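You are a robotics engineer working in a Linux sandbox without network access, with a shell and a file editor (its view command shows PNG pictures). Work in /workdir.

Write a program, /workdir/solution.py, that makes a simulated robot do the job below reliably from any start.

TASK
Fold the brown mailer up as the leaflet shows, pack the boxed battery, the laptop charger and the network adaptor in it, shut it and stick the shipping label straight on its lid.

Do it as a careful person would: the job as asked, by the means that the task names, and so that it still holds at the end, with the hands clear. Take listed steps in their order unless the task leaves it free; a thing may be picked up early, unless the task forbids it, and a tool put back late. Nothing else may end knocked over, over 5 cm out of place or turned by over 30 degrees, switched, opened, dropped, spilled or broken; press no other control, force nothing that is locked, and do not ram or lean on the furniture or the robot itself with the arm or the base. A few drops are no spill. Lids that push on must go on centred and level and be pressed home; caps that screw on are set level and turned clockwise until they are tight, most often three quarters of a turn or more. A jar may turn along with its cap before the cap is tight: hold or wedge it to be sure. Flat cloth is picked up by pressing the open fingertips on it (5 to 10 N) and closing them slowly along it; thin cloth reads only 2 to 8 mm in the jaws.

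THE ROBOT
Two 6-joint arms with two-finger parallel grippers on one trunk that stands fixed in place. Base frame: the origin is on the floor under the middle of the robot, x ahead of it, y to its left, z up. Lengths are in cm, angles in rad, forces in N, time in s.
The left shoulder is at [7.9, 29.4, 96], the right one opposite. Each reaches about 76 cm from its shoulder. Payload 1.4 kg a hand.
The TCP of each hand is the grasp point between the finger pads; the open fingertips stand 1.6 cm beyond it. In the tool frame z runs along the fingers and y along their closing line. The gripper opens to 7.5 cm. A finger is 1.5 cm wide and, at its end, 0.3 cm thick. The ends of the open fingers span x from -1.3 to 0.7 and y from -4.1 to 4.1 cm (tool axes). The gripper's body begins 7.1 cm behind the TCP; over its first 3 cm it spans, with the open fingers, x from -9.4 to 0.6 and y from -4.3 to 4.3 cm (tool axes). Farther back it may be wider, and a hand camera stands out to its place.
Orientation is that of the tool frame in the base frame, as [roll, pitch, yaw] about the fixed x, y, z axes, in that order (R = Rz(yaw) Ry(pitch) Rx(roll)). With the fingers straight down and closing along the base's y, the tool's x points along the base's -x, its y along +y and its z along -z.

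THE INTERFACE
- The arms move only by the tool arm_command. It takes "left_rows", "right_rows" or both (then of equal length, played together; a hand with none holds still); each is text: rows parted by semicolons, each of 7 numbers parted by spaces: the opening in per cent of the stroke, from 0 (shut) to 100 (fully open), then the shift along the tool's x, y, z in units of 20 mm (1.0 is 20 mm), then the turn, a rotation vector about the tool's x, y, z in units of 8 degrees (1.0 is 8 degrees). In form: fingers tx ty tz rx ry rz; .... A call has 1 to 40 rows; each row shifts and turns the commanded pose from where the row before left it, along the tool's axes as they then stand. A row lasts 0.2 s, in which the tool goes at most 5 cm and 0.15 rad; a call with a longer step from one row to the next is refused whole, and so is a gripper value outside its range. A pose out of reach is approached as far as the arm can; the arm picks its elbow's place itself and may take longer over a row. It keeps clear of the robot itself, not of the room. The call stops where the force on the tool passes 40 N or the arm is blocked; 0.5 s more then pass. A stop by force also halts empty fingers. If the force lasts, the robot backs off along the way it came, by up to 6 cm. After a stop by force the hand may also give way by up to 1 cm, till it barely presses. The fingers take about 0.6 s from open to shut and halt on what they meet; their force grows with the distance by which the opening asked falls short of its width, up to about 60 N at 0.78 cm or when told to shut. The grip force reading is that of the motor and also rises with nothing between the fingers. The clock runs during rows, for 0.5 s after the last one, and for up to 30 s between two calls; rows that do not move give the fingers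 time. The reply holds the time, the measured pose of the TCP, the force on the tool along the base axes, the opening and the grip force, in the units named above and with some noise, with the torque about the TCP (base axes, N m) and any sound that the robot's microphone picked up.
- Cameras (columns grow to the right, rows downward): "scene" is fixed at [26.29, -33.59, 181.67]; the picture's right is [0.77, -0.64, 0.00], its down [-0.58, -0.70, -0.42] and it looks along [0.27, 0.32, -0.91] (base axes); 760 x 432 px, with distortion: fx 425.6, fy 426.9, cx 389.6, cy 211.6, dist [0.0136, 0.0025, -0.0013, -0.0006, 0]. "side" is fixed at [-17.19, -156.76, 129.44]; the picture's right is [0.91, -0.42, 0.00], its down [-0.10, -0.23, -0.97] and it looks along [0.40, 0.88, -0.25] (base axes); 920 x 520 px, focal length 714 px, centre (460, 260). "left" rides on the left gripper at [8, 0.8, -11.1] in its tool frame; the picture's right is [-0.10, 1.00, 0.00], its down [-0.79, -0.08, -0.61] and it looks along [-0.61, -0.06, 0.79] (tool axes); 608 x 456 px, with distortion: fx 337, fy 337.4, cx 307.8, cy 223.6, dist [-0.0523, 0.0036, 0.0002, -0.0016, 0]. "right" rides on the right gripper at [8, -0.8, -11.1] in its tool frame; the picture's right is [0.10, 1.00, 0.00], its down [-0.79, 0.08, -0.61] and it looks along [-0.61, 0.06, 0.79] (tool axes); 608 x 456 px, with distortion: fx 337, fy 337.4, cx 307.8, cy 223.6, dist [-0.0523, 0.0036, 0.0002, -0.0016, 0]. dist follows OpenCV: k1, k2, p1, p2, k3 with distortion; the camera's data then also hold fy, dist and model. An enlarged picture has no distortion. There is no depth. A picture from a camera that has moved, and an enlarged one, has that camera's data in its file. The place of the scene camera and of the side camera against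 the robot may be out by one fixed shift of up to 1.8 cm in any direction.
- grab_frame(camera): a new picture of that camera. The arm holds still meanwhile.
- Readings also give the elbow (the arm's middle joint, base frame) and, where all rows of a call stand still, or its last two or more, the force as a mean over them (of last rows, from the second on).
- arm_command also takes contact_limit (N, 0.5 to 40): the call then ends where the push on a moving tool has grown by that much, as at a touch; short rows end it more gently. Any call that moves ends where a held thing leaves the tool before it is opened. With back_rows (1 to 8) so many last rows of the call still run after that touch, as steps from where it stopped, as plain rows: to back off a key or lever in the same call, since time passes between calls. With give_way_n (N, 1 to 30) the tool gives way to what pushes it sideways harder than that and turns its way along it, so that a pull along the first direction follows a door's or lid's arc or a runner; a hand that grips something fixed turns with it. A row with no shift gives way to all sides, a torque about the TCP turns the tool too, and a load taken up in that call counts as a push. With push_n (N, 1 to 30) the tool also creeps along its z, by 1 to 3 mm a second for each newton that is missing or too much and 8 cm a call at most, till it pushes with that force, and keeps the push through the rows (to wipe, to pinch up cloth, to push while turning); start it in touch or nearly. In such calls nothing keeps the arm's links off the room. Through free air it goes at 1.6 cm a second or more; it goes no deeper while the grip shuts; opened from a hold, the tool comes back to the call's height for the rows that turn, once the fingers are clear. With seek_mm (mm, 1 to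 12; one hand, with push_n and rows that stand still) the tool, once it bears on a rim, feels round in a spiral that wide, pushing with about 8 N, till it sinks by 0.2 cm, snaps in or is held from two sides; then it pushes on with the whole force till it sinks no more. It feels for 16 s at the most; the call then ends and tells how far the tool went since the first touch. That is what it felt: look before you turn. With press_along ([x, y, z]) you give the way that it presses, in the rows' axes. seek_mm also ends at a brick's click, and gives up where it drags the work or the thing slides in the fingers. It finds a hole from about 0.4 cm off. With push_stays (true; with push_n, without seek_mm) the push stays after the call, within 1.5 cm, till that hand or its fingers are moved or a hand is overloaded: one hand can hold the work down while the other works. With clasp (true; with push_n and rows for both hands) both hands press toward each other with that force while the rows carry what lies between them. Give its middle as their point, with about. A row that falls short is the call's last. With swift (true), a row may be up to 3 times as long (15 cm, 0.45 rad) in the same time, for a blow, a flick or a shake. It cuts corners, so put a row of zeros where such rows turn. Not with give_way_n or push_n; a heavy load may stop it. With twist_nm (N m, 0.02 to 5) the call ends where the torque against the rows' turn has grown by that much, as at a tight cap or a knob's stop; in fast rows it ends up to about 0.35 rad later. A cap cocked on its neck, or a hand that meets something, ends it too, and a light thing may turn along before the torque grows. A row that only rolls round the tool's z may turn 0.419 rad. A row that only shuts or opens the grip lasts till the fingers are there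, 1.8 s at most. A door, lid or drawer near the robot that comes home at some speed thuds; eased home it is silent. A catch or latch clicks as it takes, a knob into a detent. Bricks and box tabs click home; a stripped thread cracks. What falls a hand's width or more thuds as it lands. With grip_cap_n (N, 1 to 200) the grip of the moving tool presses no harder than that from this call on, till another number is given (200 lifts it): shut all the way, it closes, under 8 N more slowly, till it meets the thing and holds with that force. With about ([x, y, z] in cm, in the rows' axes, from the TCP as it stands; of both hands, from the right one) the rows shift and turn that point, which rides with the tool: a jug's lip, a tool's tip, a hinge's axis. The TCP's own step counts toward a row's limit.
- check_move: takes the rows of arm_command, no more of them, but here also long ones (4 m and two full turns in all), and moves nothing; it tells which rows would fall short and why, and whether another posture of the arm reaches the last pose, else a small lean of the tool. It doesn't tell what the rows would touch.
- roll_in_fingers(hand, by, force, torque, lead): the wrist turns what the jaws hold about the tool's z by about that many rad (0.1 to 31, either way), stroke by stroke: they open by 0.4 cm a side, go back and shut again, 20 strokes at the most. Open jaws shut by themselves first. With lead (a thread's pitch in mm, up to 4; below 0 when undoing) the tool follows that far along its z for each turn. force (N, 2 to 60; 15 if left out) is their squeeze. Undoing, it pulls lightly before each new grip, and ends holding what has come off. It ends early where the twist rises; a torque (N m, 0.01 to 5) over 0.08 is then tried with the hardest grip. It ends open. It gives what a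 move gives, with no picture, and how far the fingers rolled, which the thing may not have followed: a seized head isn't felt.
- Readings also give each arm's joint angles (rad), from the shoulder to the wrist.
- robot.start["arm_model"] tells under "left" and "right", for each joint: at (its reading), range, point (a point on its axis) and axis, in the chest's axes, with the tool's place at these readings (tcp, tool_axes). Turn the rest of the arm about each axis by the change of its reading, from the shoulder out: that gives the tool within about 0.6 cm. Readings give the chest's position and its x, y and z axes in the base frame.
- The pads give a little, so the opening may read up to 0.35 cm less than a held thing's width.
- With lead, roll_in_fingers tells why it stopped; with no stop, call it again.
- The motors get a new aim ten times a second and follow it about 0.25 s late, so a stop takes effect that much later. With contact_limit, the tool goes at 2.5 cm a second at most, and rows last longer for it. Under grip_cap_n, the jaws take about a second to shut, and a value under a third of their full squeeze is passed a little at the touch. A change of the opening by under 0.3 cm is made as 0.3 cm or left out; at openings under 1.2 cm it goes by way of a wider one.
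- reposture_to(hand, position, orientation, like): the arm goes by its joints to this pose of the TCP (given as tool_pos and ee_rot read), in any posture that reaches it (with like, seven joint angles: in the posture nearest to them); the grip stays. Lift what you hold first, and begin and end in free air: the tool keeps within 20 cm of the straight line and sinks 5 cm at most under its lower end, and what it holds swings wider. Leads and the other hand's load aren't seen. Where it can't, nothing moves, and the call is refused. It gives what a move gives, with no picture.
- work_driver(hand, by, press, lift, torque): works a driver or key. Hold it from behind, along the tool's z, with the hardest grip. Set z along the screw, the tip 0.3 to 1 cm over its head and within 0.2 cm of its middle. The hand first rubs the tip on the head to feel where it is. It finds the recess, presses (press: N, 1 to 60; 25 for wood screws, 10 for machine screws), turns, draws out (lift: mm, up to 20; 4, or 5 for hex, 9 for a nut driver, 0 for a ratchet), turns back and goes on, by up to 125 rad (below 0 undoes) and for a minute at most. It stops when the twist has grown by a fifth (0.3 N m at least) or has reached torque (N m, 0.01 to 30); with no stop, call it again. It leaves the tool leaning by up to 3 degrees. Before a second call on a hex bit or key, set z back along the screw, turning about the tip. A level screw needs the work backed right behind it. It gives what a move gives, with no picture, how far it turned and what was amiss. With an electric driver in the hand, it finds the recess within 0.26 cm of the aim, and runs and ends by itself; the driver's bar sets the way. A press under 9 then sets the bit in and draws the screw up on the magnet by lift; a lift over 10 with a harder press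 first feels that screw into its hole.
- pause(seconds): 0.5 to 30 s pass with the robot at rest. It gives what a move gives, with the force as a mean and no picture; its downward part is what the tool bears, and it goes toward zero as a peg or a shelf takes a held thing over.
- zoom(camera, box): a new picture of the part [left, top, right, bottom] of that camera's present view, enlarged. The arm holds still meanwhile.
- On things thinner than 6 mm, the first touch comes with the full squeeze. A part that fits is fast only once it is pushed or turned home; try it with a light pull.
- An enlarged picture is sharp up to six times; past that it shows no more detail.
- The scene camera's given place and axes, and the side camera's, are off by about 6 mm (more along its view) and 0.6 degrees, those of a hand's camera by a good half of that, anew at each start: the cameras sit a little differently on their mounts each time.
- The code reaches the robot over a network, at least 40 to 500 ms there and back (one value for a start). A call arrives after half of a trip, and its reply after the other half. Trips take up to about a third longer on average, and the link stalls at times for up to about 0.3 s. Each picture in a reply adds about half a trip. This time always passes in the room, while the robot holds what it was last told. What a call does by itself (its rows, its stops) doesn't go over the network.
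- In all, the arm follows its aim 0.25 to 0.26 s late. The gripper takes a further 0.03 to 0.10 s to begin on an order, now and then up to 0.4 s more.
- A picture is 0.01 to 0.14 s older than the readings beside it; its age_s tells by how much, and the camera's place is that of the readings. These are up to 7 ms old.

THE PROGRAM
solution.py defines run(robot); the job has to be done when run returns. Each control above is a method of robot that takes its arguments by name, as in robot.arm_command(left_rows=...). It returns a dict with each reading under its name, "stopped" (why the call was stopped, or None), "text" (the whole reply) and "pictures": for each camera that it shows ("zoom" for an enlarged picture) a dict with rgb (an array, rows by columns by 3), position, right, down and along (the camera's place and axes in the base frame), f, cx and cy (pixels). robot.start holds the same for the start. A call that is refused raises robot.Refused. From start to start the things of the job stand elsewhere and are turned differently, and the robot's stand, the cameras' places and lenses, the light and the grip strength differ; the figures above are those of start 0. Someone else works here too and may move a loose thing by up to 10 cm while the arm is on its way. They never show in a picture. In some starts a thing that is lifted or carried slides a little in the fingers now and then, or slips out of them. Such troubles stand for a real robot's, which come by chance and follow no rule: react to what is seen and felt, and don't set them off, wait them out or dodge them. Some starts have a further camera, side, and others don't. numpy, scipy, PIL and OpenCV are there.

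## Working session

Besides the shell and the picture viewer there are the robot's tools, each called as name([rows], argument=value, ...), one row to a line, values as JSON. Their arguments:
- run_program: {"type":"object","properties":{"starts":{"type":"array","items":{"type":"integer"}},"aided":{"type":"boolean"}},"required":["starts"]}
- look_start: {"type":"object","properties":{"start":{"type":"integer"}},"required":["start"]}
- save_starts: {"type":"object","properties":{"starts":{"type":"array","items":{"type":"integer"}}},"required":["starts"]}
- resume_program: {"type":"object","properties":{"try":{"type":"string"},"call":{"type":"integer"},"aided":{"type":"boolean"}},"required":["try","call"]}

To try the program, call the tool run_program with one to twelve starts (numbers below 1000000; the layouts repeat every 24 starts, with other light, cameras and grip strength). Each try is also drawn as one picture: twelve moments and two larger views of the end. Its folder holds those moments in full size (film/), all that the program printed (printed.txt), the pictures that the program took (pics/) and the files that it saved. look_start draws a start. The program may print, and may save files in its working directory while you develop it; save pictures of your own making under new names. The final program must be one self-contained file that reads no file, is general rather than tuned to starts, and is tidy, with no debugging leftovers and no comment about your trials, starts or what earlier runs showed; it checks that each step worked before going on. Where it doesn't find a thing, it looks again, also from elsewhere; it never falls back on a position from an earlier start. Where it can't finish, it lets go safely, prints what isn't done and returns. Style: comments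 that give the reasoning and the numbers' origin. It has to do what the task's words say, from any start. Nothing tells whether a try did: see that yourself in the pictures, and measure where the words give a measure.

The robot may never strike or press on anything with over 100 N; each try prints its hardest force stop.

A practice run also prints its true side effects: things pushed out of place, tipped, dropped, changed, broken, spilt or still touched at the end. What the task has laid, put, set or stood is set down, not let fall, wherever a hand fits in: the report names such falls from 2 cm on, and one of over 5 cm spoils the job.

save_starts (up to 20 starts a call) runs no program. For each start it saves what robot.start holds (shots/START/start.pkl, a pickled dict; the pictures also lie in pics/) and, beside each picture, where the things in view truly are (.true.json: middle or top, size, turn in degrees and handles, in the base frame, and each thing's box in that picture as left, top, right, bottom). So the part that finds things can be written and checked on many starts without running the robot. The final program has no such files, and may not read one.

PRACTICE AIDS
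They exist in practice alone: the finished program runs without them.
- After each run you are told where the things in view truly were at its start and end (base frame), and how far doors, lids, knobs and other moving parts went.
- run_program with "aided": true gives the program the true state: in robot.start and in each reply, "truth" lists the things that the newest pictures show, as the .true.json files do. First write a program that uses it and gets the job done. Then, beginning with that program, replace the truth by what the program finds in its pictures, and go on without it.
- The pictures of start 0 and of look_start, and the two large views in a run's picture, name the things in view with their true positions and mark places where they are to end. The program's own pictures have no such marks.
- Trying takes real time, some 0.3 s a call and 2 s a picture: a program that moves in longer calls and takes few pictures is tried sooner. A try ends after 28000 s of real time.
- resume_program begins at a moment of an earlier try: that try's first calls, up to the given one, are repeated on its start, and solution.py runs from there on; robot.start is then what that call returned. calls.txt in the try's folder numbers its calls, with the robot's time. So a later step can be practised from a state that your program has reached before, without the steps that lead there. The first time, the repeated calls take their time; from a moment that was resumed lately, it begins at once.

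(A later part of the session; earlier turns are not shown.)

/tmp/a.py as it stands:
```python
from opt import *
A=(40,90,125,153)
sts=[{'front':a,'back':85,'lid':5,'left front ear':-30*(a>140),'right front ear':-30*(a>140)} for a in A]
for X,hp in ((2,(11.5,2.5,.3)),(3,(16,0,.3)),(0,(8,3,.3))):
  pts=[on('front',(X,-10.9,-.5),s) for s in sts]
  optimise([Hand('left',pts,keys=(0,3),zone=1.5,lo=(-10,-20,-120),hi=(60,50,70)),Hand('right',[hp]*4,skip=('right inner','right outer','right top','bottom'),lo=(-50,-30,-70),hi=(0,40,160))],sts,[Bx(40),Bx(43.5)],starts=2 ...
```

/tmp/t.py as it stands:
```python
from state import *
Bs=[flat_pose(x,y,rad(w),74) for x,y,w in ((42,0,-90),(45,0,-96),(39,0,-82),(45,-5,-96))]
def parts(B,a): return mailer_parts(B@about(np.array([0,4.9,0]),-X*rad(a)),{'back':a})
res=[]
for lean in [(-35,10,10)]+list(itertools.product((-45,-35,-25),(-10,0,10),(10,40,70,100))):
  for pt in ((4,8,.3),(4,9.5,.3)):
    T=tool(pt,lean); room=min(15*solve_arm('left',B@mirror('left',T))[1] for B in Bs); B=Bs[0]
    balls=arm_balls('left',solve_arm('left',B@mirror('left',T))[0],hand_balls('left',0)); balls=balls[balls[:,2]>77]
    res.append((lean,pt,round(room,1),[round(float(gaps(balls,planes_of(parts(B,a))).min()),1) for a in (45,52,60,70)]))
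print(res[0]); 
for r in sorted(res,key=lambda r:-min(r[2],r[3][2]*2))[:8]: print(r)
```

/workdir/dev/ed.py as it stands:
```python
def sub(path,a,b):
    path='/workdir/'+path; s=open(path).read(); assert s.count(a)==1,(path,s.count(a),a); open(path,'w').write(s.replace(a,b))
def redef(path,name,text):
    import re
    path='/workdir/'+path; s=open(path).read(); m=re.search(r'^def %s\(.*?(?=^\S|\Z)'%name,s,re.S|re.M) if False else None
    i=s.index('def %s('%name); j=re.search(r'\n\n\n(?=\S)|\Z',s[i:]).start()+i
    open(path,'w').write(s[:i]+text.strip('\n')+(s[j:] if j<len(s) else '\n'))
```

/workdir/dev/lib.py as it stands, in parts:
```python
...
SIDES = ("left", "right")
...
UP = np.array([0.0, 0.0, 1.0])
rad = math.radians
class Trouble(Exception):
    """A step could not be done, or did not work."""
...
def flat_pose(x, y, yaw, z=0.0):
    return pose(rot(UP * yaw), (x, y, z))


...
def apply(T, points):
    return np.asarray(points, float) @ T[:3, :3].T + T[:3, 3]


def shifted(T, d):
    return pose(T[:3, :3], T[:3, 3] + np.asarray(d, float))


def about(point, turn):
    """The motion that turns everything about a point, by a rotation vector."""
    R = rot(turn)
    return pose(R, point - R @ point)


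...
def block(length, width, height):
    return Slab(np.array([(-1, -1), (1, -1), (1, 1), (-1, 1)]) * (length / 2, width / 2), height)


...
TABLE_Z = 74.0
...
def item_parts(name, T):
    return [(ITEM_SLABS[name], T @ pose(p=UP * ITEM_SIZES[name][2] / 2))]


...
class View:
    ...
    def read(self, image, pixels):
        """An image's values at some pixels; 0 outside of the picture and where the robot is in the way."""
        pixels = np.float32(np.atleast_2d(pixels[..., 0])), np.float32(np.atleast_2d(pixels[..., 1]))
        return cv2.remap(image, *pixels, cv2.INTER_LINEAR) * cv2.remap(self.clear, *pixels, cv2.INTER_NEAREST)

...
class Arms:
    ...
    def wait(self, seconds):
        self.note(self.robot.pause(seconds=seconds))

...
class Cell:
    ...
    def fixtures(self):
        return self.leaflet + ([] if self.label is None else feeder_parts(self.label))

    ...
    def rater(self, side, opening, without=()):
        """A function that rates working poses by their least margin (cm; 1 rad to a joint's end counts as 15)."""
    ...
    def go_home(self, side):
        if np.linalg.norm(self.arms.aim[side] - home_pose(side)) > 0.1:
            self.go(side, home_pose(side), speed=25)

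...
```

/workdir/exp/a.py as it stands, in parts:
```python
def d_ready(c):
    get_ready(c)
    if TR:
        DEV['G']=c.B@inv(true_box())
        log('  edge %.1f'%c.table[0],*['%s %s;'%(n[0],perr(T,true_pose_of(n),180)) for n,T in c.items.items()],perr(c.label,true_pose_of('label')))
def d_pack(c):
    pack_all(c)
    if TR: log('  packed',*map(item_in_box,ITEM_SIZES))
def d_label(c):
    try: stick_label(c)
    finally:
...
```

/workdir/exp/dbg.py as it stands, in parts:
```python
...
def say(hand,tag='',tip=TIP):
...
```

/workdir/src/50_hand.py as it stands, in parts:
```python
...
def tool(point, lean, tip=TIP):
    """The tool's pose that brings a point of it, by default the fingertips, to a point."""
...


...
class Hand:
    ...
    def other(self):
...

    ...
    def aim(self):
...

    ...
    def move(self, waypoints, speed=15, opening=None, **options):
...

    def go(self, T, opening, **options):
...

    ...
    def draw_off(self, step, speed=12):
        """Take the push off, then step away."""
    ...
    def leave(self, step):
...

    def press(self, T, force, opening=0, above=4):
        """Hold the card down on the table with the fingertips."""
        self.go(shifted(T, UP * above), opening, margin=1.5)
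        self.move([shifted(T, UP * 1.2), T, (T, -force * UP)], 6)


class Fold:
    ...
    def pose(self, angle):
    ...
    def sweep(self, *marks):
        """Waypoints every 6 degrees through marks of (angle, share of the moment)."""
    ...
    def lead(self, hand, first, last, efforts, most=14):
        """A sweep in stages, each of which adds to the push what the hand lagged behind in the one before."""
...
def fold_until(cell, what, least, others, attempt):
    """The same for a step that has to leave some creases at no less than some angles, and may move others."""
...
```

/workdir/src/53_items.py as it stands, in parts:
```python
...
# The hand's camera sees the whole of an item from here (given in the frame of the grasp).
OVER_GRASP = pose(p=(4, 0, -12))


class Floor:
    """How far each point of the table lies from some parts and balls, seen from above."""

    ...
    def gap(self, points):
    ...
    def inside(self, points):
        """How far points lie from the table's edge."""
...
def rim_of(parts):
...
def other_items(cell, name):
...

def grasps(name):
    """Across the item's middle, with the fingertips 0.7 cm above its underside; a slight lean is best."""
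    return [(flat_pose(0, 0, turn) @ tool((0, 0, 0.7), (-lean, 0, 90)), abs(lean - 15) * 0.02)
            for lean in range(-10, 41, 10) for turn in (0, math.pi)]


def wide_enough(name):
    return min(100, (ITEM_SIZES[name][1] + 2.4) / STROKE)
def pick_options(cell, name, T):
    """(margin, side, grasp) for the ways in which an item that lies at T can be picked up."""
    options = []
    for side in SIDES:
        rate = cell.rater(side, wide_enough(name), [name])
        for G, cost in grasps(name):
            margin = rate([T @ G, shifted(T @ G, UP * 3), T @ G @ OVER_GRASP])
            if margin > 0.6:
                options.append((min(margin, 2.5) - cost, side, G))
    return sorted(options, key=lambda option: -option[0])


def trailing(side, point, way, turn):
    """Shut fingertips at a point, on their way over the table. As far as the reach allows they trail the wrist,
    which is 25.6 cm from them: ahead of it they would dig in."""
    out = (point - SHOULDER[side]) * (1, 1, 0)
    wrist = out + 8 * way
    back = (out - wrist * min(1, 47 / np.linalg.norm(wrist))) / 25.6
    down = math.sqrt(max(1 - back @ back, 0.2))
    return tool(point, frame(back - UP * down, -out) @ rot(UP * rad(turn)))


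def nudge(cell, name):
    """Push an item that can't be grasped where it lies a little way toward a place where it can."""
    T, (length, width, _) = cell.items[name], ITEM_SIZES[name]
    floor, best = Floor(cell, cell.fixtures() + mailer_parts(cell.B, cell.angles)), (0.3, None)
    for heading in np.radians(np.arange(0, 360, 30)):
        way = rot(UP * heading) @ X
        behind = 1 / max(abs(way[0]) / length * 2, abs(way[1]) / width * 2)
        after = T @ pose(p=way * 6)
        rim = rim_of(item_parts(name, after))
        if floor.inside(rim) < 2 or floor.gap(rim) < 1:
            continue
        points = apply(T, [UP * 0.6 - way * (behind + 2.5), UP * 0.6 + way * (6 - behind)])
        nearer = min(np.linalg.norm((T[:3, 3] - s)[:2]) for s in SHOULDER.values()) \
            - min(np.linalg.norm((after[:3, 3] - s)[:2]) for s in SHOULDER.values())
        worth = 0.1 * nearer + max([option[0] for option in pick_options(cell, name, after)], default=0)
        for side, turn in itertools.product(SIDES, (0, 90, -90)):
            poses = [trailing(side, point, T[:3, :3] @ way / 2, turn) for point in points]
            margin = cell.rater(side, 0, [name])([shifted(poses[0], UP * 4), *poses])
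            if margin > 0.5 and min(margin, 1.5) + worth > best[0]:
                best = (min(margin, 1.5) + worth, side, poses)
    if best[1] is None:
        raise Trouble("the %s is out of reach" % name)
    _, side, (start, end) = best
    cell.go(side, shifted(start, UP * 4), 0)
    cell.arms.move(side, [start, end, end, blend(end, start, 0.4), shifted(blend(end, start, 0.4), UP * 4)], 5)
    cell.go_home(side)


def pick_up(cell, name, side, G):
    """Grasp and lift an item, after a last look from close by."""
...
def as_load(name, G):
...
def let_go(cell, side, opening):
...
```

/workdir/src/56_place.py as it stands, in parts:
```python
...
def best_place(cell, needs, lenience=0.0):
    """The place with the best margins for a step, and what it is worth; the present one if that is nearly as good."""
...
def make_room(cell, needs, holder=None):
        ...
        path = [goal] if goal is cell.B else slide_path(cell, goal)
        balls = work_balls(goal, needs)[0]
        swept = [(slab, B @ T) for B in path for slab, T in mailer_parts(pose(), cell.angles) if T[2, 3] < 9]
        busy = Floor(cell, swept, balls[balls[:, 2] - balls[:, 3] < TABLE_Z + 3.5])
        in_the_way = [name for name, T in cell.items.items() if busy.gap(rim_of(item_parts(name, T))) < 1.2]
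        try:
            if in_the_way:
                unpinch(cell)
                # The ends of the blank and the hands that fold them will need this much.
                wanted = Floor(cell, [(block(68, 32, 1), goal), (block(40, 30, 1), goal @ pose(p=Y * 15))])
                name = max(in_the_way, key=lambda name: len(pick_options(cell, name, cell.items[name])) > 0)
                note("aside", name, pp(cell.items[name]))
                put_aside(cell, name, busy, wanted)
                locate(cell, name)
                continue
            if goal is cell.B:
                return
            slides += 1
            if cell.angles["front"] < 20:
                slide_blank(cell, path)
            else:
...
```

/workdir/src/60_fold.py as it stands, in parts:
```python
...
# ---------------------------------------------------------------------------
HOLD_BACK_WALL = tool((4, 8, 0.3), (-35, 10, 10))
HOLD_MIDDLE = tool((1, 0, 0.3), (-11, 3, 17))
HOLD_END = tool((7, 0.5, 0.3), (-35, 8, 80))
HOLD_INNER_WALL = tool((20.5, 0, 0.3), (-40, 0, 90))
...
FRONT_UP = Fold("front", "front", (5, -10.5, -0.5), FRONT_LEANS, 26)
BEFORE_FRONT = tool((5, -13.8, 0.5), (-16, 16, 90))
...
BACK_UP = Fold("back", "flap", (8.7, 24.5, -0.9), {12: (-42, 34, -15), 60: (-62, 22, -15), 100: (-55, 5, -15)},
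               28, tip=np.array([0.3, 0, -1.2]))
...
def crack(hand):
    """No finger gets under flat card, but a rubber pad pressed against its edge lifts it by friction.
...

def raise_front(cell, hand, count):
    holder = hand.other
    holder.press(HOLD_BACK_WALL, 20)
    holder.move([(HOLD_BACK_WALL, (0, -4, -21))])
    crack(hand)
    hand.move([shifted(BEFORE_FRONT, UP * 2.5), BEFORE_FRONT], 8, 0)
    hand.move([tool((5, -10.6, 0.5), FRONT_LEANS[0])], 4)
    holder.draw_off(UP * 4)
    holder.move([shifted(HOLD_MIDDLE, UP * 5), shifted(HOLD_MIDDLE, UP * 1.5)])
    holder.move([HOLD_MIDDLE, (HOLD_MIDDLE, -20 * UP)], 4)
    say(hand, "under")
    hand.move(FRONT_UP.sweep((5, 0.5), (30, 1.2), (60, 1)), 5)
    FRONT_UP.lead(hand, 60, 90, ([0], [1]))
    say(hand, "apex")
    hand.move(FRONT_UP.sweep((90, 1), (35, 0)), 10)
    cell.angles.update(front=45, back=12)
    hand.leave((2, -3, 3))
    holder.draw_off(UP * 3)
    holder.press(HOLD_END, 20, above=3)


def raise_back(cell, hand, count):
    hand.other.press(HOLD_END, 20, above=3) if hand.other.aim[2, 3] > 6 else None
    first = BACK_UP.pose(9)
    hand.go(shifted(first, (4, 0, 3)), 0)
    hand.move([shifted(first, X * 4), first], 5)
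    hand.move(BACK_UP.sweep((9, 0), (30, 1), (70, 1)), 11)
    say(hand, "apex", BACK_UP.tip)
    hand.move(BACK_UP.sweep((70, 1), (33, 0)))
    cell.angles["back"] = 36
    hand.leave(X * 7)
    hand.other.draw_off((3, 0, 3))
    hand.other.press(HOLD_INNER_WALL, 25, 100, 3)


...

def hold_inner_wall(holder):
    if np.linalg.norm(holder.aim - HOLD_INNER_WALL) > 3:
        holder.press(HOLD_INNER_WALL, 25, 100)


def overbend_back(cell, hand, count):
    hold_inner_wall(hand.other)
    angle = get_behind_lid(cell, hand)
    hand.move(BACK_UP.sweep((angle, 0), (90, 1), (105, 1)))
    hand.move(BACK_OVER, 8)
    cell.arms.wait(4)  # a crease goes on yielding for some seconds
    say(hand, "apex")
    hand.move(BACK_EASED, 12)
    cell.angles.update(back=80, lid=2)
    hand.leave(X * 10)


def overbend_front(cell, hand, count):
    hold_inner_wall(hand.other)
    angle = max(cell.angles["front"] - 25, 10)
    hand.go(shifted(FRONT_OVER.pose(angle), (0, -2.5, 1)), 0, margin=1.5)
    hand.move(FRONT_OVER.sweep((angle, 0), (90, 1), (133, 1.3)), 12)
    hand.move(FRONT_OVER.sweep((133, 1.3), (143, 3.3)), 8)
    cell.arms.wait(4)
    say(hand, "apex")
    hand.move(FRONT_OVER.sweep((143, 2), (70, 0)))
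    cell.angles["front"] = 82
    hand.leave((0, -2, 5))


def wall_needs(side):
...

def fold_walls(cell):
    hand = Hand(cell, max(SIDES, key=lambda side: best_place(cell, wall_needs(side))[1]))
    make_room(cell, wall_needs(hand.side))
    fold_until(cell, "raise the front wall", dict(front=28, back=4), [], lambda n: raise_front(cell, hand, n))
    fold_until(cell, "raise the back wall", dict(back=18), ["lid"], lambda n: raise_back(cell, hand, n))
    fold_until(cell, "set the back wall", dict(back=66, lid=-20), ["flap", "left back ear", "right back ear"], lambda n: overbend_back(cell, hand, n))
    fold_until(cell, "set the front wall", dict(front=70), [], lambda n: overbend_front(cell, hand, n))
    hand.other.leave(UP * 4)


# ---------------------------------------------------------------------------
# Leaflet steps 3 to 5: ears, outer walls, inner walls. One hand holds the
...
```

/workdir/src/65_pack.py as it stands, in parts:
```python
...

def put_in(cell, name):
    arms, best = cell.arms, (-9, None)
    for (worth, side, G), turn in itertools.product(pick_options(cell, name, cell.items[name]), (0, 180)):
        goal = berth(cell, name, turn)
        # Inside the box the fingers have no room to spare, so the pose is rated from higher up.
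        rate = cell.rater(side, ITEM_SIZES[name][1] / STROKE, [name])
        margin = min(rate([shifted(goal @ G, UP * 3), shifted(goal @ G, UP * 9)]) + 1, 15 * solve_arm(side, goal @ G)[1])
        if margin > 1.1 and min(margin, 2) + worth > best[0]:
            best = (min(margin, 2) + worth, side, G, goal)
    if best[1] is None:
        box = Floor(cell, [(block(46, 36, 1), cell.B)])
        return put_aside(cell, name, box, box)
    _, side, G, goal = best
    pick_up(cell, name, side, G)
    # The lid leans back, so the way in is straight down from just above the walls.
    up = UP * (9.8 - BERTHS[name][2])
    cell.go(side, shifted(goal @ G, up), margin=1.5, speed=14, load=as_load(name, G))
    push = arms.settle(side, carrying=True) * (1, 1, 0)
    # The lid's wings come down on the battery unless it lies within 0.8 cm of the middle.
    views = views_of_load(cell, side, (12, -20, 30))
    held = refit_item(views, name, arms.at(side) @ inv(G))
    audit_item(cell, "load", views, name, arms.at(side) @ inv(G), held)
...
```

```bash
cd /workdir/dev; cat > /tmp/e.py <<'E'
from ed import *
sub('src/60_fold.py','HOLD_BACK_WALL = tool((4, 8, 0.3), (-35, 10, 10))','HOLD_BACK_WALL = tool((4, 8.7, 0.3), (-25, 8, 100))')
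redef('src/60_fold.py','raise_front','''
def under_front(angle):
    """Shut fingertips under the flat front wall, which swings with the bottom about the back crease."""
    F = about(4.9 * Y, -X * rad(angle))
    point = np.maximum(apply(F, (5, -10.6, -0.4)), (-np.inf, -np.inf, 0.5))
    return tool(point, (-16, 35 + 0.15 * angle, 90)), F[:3, 2] * 2 * (angle > 0)


def raise_front(cell, hand):
    holder = hand.other
    holder.press(HOLD_BACK_WALL, 20)
    holder.move([(HOLD_BACK_WALL, (0, -4, -21))])
    if cell.angles["front"] + cell.angles["back"] < 9:
        crack(hand)
        hand.move([shifted(BEFORE_FRONT, UP * 2.5)], 8, 0)
    else:
        hand.go(shifted(BEFORE_FRONT, UP * 2.5), 0, margin=1.5)
    hand.move([BEFORE_FRONT, under_front(0)], 4)
    # The back crease has to be bent so far that the lid stays off the table for all its weight.
    hand.move([under_front(angle) for angle in range(8, 57, 8)], 10)
    cell.arms.wait(2)
    say(hand, "tipped")
    hand.move([under_front(angle) for angle in range(48, -1, -8)], 12)
    holder.draw_off(UP * 5)
    holder.move([shifted(HOLD_MIDDLE, UP * 5), shifted(HOLD_MIDDLE, UP * 3)])
    holder.move([HOLD_MIDDLE, (HOLD_MIDDLE, -20 * UP)], 4)
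    say(hand, "under")
    hand.move(FRONT_UP.sweep((5, 0.5), (30, 1.2), (60, 1)), 5)
    FRONT_UP.lead(hand, 60, 90, ([0], [1]))
    say(hand, "apex")
    hand.move(FRONT_UP.sweep((90, 1), (35, 0)), 10)
    cell.angles.update(front=42, back=16)
    hand.leave((2, -3, 3))
    holder.draw_off(UP * 4)
    holder.press(HOLD_END, 20)
''')
sub('src/60_fold.py','''    hand.other.press(HOLD_END, 20, above=3) if hand.other.aim[2, 3] > 6 else None
    first = BACK_UP.pose(9)
''','''    hand.other.press(HOLD_END, 20)
    first, last = BACK_UP.pose(9), min(72 + 6 * count, 84)
''')
sub('src/60_fold.py','''    hand.move(BACK_UP.sweep((9, 0), (30, 1), (70, 1)), 11)
    say(hand, "apex", BACK_UP.tip)
    hand.move(BACK_UP.sweep((70, 1), (33, 0)))
    cell.angles["back"] = 36
    hand.leave(X * 7)
    hand.other.draw_off((3, 0, 3))
    hand.other.press(HOLD_INNER_WALL, 25, 100, 3)
''','''    hand.move(BACK_UP.sweep((9, 0), (30, 1), (last, 1)), 11)
    cell.arms.wait(1 + 2 * count)
    say(hand, "apex", BACK_UP.tip)
    hand.move(BACK_UP.sweep((last, 1), (25, 0)))
    cell.angles["back"] = 27
    hand.leave(X * 7)
    hand.other.press(HOLD_INNER_WALL, 25, 100)
''')
sub('src/50_hand.py','''    def press(self, T, force, opening=0, above=4):
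        """Hold the card down on the table with the fingertips."""
        self.go(shifted(T, UP * above), opening, margin=1.5)
''','''    def press(self, T, force, opening=0):
        """Hold the card down on the table with the fingertips."""
        if self.arms.push[self.side].any():
            if np.linalg.norm(self.aim - T) < 3:
                return
            self.draw_off(UP * 4)
        self.go(shifted(T, UP * 4), opening, margin=1.5)
''')
sub('src/60_fold.py','''    holder.draw_off(UP * 4)
    holder.press(HOLD_END, 20)
''','''    holder.press(HOLD_END, 20)
''')
sub('src/60_fold.py','''def hold_inner_wall(holder):
    if np.linalg.norm(holder.aim - HOLD_INNER_WALL) > 3:
        holder.press(HOLD_INNER_WALL, 25, 100)


''','')
s=open('/workdir/src/60_fold.py').read().replace('hold_inner_wall(hand.other)','hand.other.press(HOLD_INNER_WALL, 25, 100)').replace('def overbend_back(cell, hand, count)','def overbend_back(cell, hand)').replace('def overbend_front(cell, hand, count)','def overbend_front(cell, hand)'); open('/workdir/src/60_fold.py','w').write(s)
redef('src/60_fold.py','fold_walls','''
def fold_walls(cell):
    hand = Hand(cell, max(SIDES, key=lambda side: best_place(cell, wall_needs(side))[1]))
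    make_room(cell, wall_needs(hand.side))
    fold_until(cell, "raise the front wall", dict(front=28), ["back"], lambda _: raise_front(cell, hand))
    fold_until(cell, "raise the back wall", dict(back=14), ["lid"], lambda n: raise_back(cell, hand, n))
    fold_until(cell, "set the back wall", dict(back=66, lid=-20), ["flap", "left back ear", "right back ear"],
               lambda _: overbend_back(cell, hand))
    fold_until(cell, "set the front wall", dict(front=70), [], lambda _: overbend_front(cell, hand))
    hand.other.leave(UP * 4)
''')
redef('src/53_items.py','put_aside','''
def put_aside(cell, name, busy, B, suits=lambda spot: True):
    """Move an item off the busy floor, to a handy place that stays so while the mailer is folded at B."""
    T, options = cell.items[name], pick_options(cell, name, cell.items[name])
    if not options:
        return nudge(cell, name)
    taken = Floor(cell, cell.fixtures() + other_items(cell, name))
    # The ends of the blank and the hands that fold them will need this much; behind the lid no hand can get at it.
    wanted, behind = Floor(cell, [(block(68, 32, 1), B)]), Floor(cell, [(block(36, 30, 1), B @ pose(p=Y * 15))])
    spots = []
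    for x, y, yaw in itertools.product(np.arange(22, 61, 1.5), range(-58, 59, 2), np.radians((0, 45, 90, 135))):
        spot = flat_pose(x, y, yaw, TABLE_Z)
        rim = rim_of(item_parts(name, spot))
        room = min(busy.gap(rim), taken.gap(rim) - 1.5, busy.inside(rim) + 1)
        if room > 1.9 and 22 < np.hypot(x - 6, abs(y) - 30) < 56:
            worth = min(room, 4) + min(wanted.gap(rim), 2) + 3 * min(behind.gap(rim), 2)
            spots.append((worth - 0.05 * np.linalg.norm(spot - T), spot))
    for _, spot in sorted(spots, key=lambda spot: -spot[0])[:600]:
        ways = ((side, G, goal) for (_, side, G), goal in itertools.product(options[:8], (spot, spot @ flat_pose(0, 0, math.pi)))
                if cell.rater(side, wide_enough(name), [name])([goal @ G, shifted(goal @ G, UP * 9)]) > 1)
        # It has to be easy to pick up again.
        way = ease_of_picking(cell, name, spot) > 1.8 and suits(spot) and next(ways, None)
        if way:
            side, G, goal = way
            pick_up(cell, name, side, G)
            cell.go(side, shifted(goal @ G, UP * 2.8), margin=1.8, speed=14, load=as_load(name, G))
            cell.arms.move(side, [goal @ G] * 2, 5, carrying=True)
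            let_go(cell, side, wide_enough(name))
            cell.items[name] = goal
            return cell.go_home(side)
    raise Trouble("there is no place for the %s" % name)
''')
sub('src/53_items.py','''def trailing(side''','''def ease_of_picking(cell, name, T):
    return max([option[0] for option in pick_options(cell, name, T)], default=0)


def trailing(side''')
sub('src/53_items.py','max([option[0] for option in pick_options(cell, name, after)], default=0)','ease_of_picking(cell, name, after)')
sub('src/53_items.py','''def grasps(name):
    """Across the item's middle, with the fingertips 0.7 cm above its underside; a slight lean is best."""
    return [(flat_pose(0, 0, turn) @ tool((0, 0, 0.7), (-lean, 0, 90)), abs(lean - 15) * 0.02)
            for lean in range(-10, 41, 10) for turn in (0, math.pi)]


''','')
sub('src/53_items.py','''OVER_GRASP = pose(p=(4, 0, -12))
''','''OVER_GRASP = pose(p=(4, 0, -12))
# Across the item's middle, with the fingertips 0.7 cm above its underside; a slight lean costs least.
GRASPS = [(flat_pose(0, 0, turn) @ tool((0, 0, 0.7), (-lean, 0, 90)), abs(lean - 15) * 0.02)
          for lean in range(-10, 41, 10) for turn in (0, math.pi)]
''')
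sub('src/53_items.py','in grasps(name):','in GRASPS:')
sub('src/56_place.py','''                # The ends of the blank and the hands that fold them will need this much.
                wanted = Floor(cell, [(block(68, 32, 1), goal), (block(40, 30, 1), goal @ pose(p=Y * 15))])
                name = max(in_the_way, key=lambda name: len(pick_options(cell, name, cell.items[name])) > 0)
''','''                name = max(in_the_way, key=lambda name: ease_of_picking(cell, name, cell.items[name]) > 0)
''')
sub('src/56_place.py','busy, wanted)','busy, goal)')
sub('src/65_pack.py','''def put_in(cell, name):
    arms, best = cell.arms, (-9, None)
    for (worth, side, G), turn in itertools.product(pick_options(cell, name, cell.items[name]), (0, 180)):
''','''def way_in(cell, name, T):
    """The best hand, grasp and goal for an item that lies at T; None if no grasp suits both places."""
    best = (-np.inf, None)
    for (worth, side, G), turn in itertools.product(pick_options(cell, name, T), (0, 180)):
''')
sub('src/65_pack.py','''            best = (min(margin, 2) + worth, side, G, goal)
    if best[1] is None:
        box = Floor(cell, [(block(46, 36, 1), cell.B)])
        return put_aside(cell, name, box, box)
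    _, side, G, goal = best
''','''            best = (min(margin, 2) + worth, (side, G, goal))
    return best[1]


def put_in(cell, name):
    arms, way = cell.arms, way_in(cell, name, cell.items[name])
    if way is None:
        return put_aside(cell, name, Floor(cell, [(block(46, 36, 1), cell.B)]), cell.B, lambda spot: way_in(cell, name, spot))
    side, G, goal = way
''')
E
PYTHONPATH=. python3 /tmp/e.py; cd ..; grep -n "above=\|\.press(" src/*; python3 build.py exp/dbg.py exp/trk.py exp/a.py; cat src/70_close.py src/80_label.py
```

```text
src/60_fold.py:61:    holder.press(HOLD_BACK_WALL, 20)
src/60_fold.py:84:    holder.press(HOLD_END, 20)
src/60_fold.py:88:    hand.other.press(HOLD_END, 20)
src/60_fold.py:98:    hand.other.press(HOLD_INNER_WALL, 25, 100)
src/60_fold.py:125:    hand.other.press(HOLD_INNER_WALL, 25, 100)
src/60_fold.py:137:    hand.other.press(HOLD_INNER_WALL, 25, 100)
src/70_close.py:122:        hand.press(tool(on_panel("lid", (0, 19.5, -0.2), {**UPRIGHT, "lid": lid}), (-15, 10, 45)), 12)


# ---------------------------------------------------------------------------
# Leaflet steps 6 to 9: tuck flap and wings are bent, and the lid is shut with
# the wings inside the end walls and the flap inside the front wall
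# ---------------------------------------------------------------------------
FLAP_OVER = Fold("flap", "flap", (4, 27.2, -0.6), {0: (0, 36, -12), 90: (8, 46, -15)}, 22, {**UPRIGHT, "lid": 20})


def lean_lid(hand, angle):
    hand.move([(on_lid(a), -8 * UP) for a in np.linspace(hand.cell.angles["lid"], angle, 5)[1:]], 6)
    hand.cell.angles["lid"] = angle


def fold_flap(cell, hand):
    lean_lid(hand.other, 20)
    first = cell.angles["flap"] - 15
    hand.go(shifted(FLAP_OVER.pose(first), UP * 4), 0, margin=1.5)
    hand.move([FLAP_OVER.pose(first)], 10)
    FLAP_OVER.lead(hand, first, 135, ((0, 45, 90, 140), (0.2, 0.75, 1, 1.3)))
    cell.arms.wait(3)
    say(hand, "apex")
    hand.move(FLAP_OVER.sweep((135, 1), (60, 0)), 10)
    cell.angles["flap"] = 77
    hand.draw_off((3, -3, 2))


def wing_fold(lid):
    return Fold("right wing", "right wing", (14.2, 16.6, -0.6), {0: (-68, 35, -30)}, 11, {**UPRIGHT, "lid": lid})


def fold_wing(cell, hand):
    fold, first = wing_fold(cell.angles["lid"]), min(cell.angles[hand.own("wing")] - 20, 40)
    hand.go(shifted(fold.pose(first), X * 4), 0, margin=1.5)
    hand.move([fold.pose(first)], 10)
    hand.move(fold.sweep((first, 0), (first + 40, 0.5), (90, 1), (125, 1.5)), 7)
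    cell.arms.wait(2)
    say(hand, "apex")
    hand.move(fold.sweep((125, 1), (55, 0)), 10)
    cell.angles[hand.own("wing")] = 70
    hand.leave(X * 5)


def bend_flap_and_wing(cell, hand, count):
    pinch(hand.other, "lid")
    # Bent forward, the lid will stand about upright by itself.
    lean_lid(hand.other, 30)
    if cell.angles["flap"] < 60:
        fold_flap(cell, hand)
    lean_lid(hand.other, 0)
    if cell.angles[hand.own("wing")] < 55:
        fold_wing(cell, hand)
    cell.go_home(hand.side)


def bend_second_wing(cell, hand, count):
    pinch(hand.other)
    fold_wing(cell, hand)


def astride_wing(lid, wing, effort=0.0, gap=0.0):
    """One finger on the outside of the wing and one on the back of the lid."""
    frames = panel_frames({**UPRIGHT, "lid": lid, "right wing": wing})
    p, q = apply(frames["right wing"], (13.82, 17.9, -0.2)), apply(frames["lid"], (6.8, 20, -0.3 - gap))
    across, along = unit(q - p), axes(-60, 20, 0)[:, 2]
    along = unit(along - across * (along @ across))
    x = np.cross(across, along)
    push = frames["right wing"][:3, 2] * 2.3 * effort + frames["lid"][:3, 2] * np.interp(lid, (0, 30), (0, 1))
    return tool((p + q) / 2, frame(along, x * np.sign(x[2]))), push, min(100, np.linalg.norm(q - p) / STROKE)


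def astride_flap(lid, front, behind, push):
    """One finger at a point in front of the flap's crease, the other on the lid, some way behind that crease."""
    back = on_panel("lid", (0, 21.68 - behind, -0.2), {**UPRIGHT, "lid": lid})
    d = back - front
    return (tool((front + back) / 2, rot(X * math.atan2(d[2], d[1])) @ axes(-45, 0, 90)), push,
            min(100, np.linalg.norm(d) / STROKE))


def on_flap(lid, flap, beyond):
    return on_panel("flap", (0, 21.68 + beyond, -0.2), {**UPRIGHT, "lid": lid, "flap": flap})


def lid_push(lid, force):
    return panel_frames({**UPRIGHT, "lid": lid})["lid"][:3, 2] * force


# The fingers squeeze the flap in far enough to pass the front wall, then the front one slides off it.
TUCK_START = [astride_flap(lid, on_flap(lid, flap, beyond), behind, (0, -1, -1.5))
              for lid, flap, beyond, behind in ((36, 90, 4.9, 3.6), (36, 105, 4.9, 4), (38, 118, 4.8, 4.2))]
TUCK_HOME = [astride_flap(lid, np.array(front), 4.2, lid_push(lid, force)) for lid, front, force in (
    (48, on_flap(48, 118, 4.6), 3), (58, on_flap(58, 116, 3.8), 4), (66, on_flap(66, 111, 3), 5),
    (76, (0, -5.1, 8.6), 6), (84, (0, -5.4, 8.8), 7), (90, (0, -5.5, 9), 9))]
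OVER_FLAP = one_finger(on_panel("lid", (0, 18.48, -0.2), {**UPRIGHT, "lid": 30}),
                       rot(X * rad(-15)) @ axes(-45, 0, 90), 100, Y)


def guide_wings(cell):
    """Both hands hold the wings in and bring the lid forward until they are between the end walls."""
    hands, lid = {s: Hand(cell, s) for s in SIDES}, cell.angles["lid"]

    def both(waypoints, speed):
        cell.arms.move_both(lambda s: [hands[s].placed(w) for w in waypoints], speed)

    near, _, opening = astride_wing(lid, 80, 0, 0.8)
    for hand in hands.values():
        hand.go(shifted(near, (8, 0, 2.4)), opening)
    both([shifted(near, (1.5, 0, 0.45))], 10)
    both([astride_wing(lid, 82, 0.5, 0.6), astride_wing(lid, 98, 1, 0.3)], 4)
    both([astride_wing(a, 98, 1) for a in np.linspace(lid, 36, 4)[1:]], 4)


def leave_wing(hand):
    hand.move([hand.aim], opening=100)
    hand.draw_off(hand.aim[:3, 2] * -8)


def shut_lid(cell, hand, count):
    lid = cell.angles["lid"]
    if lid > 62:
        # The flap is in already, and friction holds the lid short of home.
        hand.press(tool(on_panel("lid", (0, 19.5, -0.2), {**UPRIGHT, "lid": lid}), (-15, 10, 45)), 12)
        hand.move([(tool((0, -2.4, 7.4), (-15, 10, 45)), -(12 + 4 * count) * UP)], 3)
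    else:
        if lid < 36:
            guide_wings(cell)
            leave_wing(hand)
            hand.move([shifted(OVER_FLAP, (9, 0, 6))])
        else:
            hand.go(shifted(OVER_FLAP, (9, 0, 6)), 100)
        hand.move([shifted(OVER_FLAP, (3, 0, 4)), OVER_FLAP])
        hand.move(TUCK_START, 4)
        if lid < 36:
            leave_wing(hand.other)
        hand.move(TUCK_HOME, 4)
    cell.arms.wait(3)
    say(hand, "home")
    cell.angles.update({"lid": 91, "flap": 90, "left wing": 90, "right wing": 90})
    hand.leave(UP * 8)


def close_up(cell):
    hand = Hand(cell, "right")
    make_room(cell, [("left", shifted(on_lid(cell.angles["lid"]), WAY_OFF["lid"])), ("right", FLAP_OVER.pose(0)), ("right", FLAP_OVER.pose(135)),
                     ("right", TUCK_HOME[-1][0]), ("right", on_front_wall(88))] + label_needs(cell)
              + [(side, T) for side in SIDES for T in (shifted(wing_fold(0).pose(-20), X * 4),
                                                       shifted(astride_wing(36, 98)[0], X * 6),
                                                       shifted(astride_wing(-5, 80)[0], (8, 0, 2.4)))], "left")
    fold_until(cell, "bend the tuck flap", {"flap": 60, "right wing": 55}, [], lambda n: bend_flap_and_wing(cell, hand, n))
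    fold_until(cell, "bend the left wing", {"left wing": 55}, ["lid"], lambda n: bend_second_wing(cell, hand.other, n))
    unpinch(cell)
    until(cell, "shut the lid", lambda: cell.angles["lid"] > 85, lambda n: shut_lid(cell, hand, n),
          lambda: inspect(cell, ["lid", "flap", "left wing", "right wing"]), 4)


# ---------------------------------------------------------------------------
# Leaflet step 10: the label
# ---------------------------------------------------------------------------
PEEL_EDGE, STRIP = -1.27, 2.53  # in the label's frame, and by how much the label juts out over it
LABEL_PLACE = pose(p=(1.5, 0, 7.45))  # on the lid, as the leaflet draws it


def on_label(skew, way):
    """The pads 1.3 cm deep on a corner of the label's free strip, for it peels only from a corner.
    They are turned in their own plane by the skew, and the camera stands toward one way."""
    point = np.array([-2.45 - 0.9 * max(math.tan(rad(skew)), 0), -3.15, 0])
    return mirror(way, about(point, UP * rad(skew)) @ tool(point, (0, 90, 90)) @ pose(p=UP * 0.7))


def bent_up(pitch, y=PEEL_EDGE):
    return about(np.array([0, y, 0]), -X * rad(pitch))


def label_approach(cell):
    """The pitch, skew and way round to take the label with: as flat and as straight as the arm allows."""
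    rate = cell.rater("right", 50, ["label", "mailer"])

    def worth(choice):
        pitch, skew, way = choice
        T = cell.label @ bent_up(pitch) @ on_label(skew, way)
        return (min(rate([T, T @ pose(p=-UP * 3), shifted(T, UP * 6)]), 1.5)
                - 0.02 * abs(skew - 5) - 0.02 * pitch - 0.7 * (way == "left"))

    return max(itertools.product(range(15, 56, 5), range(-30, 31, 5), SIDES), key=worth)


def label_needs(cell):
    G = on_label(*label_approach(cell)[1:])
    return [("right", LABEL_PLACE @ bent_up(pitch) @ G @ pose(p=-UP * back)) for pitch, back in ((30, 0), (58, 5))]


def take_label(cell):
    """Pinch the label and peel it off the feeder; gives the hand's pose in the label's frame."""
    arms, (pitch, skew, way) = cell.arms, label_approach(cell)
    G, rate = on_label(skew, way), cell.rater("right", 50)
    looks = [cell.label @ bent_up(steep) @ G @ pose(p=(4, 0, -11)) for steep in range(80, 44, -5)]
    cell.go("right", max(looks, key=lambda T: min(rate([T]), 1.5)), 50)
    L = find_label(cell.look_from("right"), cell.label[:2, 3], 2)
    if L is None:
        raise Trouble("the label is not where it was")
    note("label", pitch, skew, way, perr(L, true_pose_of("label")))
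    T = L @ bent_up(pitch) @ G

    def closing(angle, play=0.0):
        # The glue keeps the strip's edge from sliding on the lower pad, so the hand draws back as the strip bends up.
        return (T @ pose(p=UP * STRIP * (1 - math.cos(rad(angle)))), push,
                2 * (STRIP * math.sin(rad(angle)) + play) / STROKE)

    push = None
    around, _, opening = closing(pitch, 0.9)
    cell.go("right", around @ pose(p=-UP * 3), opening, margin=1.5, speed=10)
    push = np.clip(arms.settle("right"), -4, 4)
    arms.move("right", [(around, push)] * 2, 5)
    arms.move("right", [closing(angle) for angle in range(pitch, 19, -10)] + [(T, push)], 4)
    arms.set_opening("right", 0, 5, grip_cap_n=200)
    error = level(inv(L @ bent_up(pitch)) @ arms.at("right") @ inv(G))
    note("  shut", apply(inv(L @ bent_up(pitch)) @ arms.at("right"), TIP), arms.width("right"))
    # A straight lift would tip the feeder (at about 14 N) before it freed the label, so the corner is curled up.
    # As long as the label is on the feeder, it holds the hand down.
    outward = 1 if way == "left" else -1
    for curl, force in ((8, 6), (14, 6), (-6, 6), (20, 9)):
        curled = L @ about(X * outward * STRIP / 2, -Y * outward * rad(curl)) @ inv(L) @ T
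        arms.move("right", [(curled, push + UP * force)] * 3, 4)
        note("  lift", curl, force, "%.1f" % arms.lag("right")[2])
        if arms.lag("right")[2] < -1.2:
            arms.move("right", [shifted(curled, UP * 5), shifted(T, L[:3, :3] @ (0, -2, 10))], 6)
            return flat_pose(*error) @ G
    arms.move("right", [(T, push), (T, push), (T, push, opening), (T, push), T @ pose(p=-UP * 6)], 5)
    raise Trouble("the label stays on the feeder")


def label_in_hand(cell, G):
    """The hand's true pose in the frame of the label that it holds over the lid, where the label droops a little."""
    views, L, pinch_point = views_of_load(cell, "right", (22, 2, 32)), cell.arms.at("right") @ inv(G), apply(G, TIP)

    def model(x):
        return [(LABEL, L @ shifted(about(pinch_point, x[3:]), x[:3]))]

    x, _ = fit_outline(views, model, "white", np.zeros(6), (0.6, 0.6, 0.4, 0.2, 0.15, 0.08), (2.0, 1.2, 0.8, 0.5, 0.3))
    audit_label(cell, views, L, G, x, [view.agreement(model(x), "white", 0.3) for view in views])
    if sum(view.agreement(model(x), "white", 0.3)[0] for view in views) < 12:
        return None
    return inv(shifted(about(pinch_point, UP * x[5]), (x[0], x[1], 0))) @ G


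def lay_label(cell, G):
    """Carry the label to the lid and stick it there; does nothing but that trip if the hand turns out to be empty."""
    arms, place = cell.arms, cell.B @ LABEL_PLACE
    # Held straight, the label comes down far edge first, so that is where it has to be aimed.
    slanting = place @ bent_up(25, 3.8)
    cell.go("right", shifted(slanting @ G, UP * 4), speed=12, load=placed(inv(G), np.insert(LABEL.rim, 3, 1, axis=1)))
    push = arms.settle("right")
    G = label_in_hand(cell, G)
    if G is None:
        raise Trouble("the label is not in the hand")
    arms.move("right", [(shifted(slanting @ G, UP * 2.5), push)], 5)
    push = arms.settle("right")
    arms.move("right", [(slanting @ G, push)] + [(shifted(place @ bent_up(pitch) @ G, UP * 0.3), push)
                                                 for pitch in (30, 40, 50, 58)], 4)
    T = place @ bent_up(58) @ G
    arms.move("right", [(T, push), (T, -7 * UP)], 3)
    arms.wait(2)
    say(Hand(cell, "right"), "laid")
    # The lower finger is drawn out from under the glue, along the strip.
    off = shifted(T, T[:3, 1] * np.sign(T[2, 1]) * 0.4)
    arms.move("right", [T, (off, None, 14), off, off])
    arms.move("right", [off @ pose(p=-UP * 5)], 3)


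def label_on_lid(cell):
    """Where the label lies on the lid (x, y and turn from its proper place), or None."""
    inspect(cell, [])
    place = cell.B @ LABEL_PLACE
    view = cell.look_down(square_round(place, 14))
    x, score = search(view, [("white", [LABEL.outline])], place[2, 3], place[:2, 3], 6,
                      yaw_of(place) + np.radians(np.arange(-44, 45, 4)), 3)
    x, _ = fit_outline([view], lambda y: [(LABEL, flat_pose(*y, place[2, 3]))], "white", x, (1, 1, 0.1), (0.9, 0.5, 0.4))
    note("on lid", level(inv(place) @ flat_pose(*x)) * (1, 1, 57.3), "%.2f" % score)
    return level(inv(place) @ flat_pose(*x)) if score > 0.4 else None


def press_label(cell, L):
    """Press it on all over, from the middle out, so that nothing is pushed into a ridge."""
    spots = [L @ tool((x, y, 0), (-15, 10, 45)) for x, y in itertools.product((0, 2.5, -2.5), (0, 2.5, -2.6))]
    cell.go("right", shifted(spots[0], UP * 4), 0)
    for T in spots:
        cell.arms.move("right", [shifted(T, UP * 2), T, (T, -9 * UP), (T, -9 * UP), T, shifted(T, UP * 2)], 8)


def stick_label(cell):
    for _ in range(4):
        try:
            lay_label(cell, take_label(cell))
        except Trouble as trouble:
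            note("again", trouble)
            cell.back_off()
        error = label_on_lid(cell)
        if error is not None:
            break
        cell.label = find_label(cell.look_down(square_round(cell.label, 24)), cell.label[:2, 3], 13)
        if cell.label is None:
            raise Trouble("the label is neither on the feeder nor on the lid")
    else:
        raise Trouble("could not take the label")
    press_label(cell, cell.B @ LABEL_PLACE @ flat_pose(*error))
    error = label_on_lid(cell)
    # The lid is 1.9 cm deeper than the label.
    if error is None or abs(error[1]) > 1.3 or abs(error[2]) > rad(8):
        raise Trouble("the label is not straight on the lid")
```

```bash
cd /workdir/dev; cat > /tmp/e.py <<'E'
from ed import *
sub('src/53_items.py','''        if room > 1.9 and 22 < np.hypot(x - 6, abs(y) - 30) < 56:
            worth = min(room, 4) + min(wanted.gap(rim), 2) + 3 * min(behind.gap(rim), 2)
''','''        reach = np.hypot(x - 6, abs(y) - 30)
        if room > 1.9 and 22 < reach < 56:
            worth = min(room, 4) + min(wanted.gap(rim), 2) + 3 * min(behind.gap(rim), 2) - 0.15 * max(reach - 46, 0)
''')
E
PYTHONPATH=. python3 /tmp/e.py; cd ..; python3 build.py exp/dbg.py exp/trk.py exp/a.py; dev/py /tmp/t.py | head -1
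```

```text
31.0 44.0 90 0.3424711227416992
```

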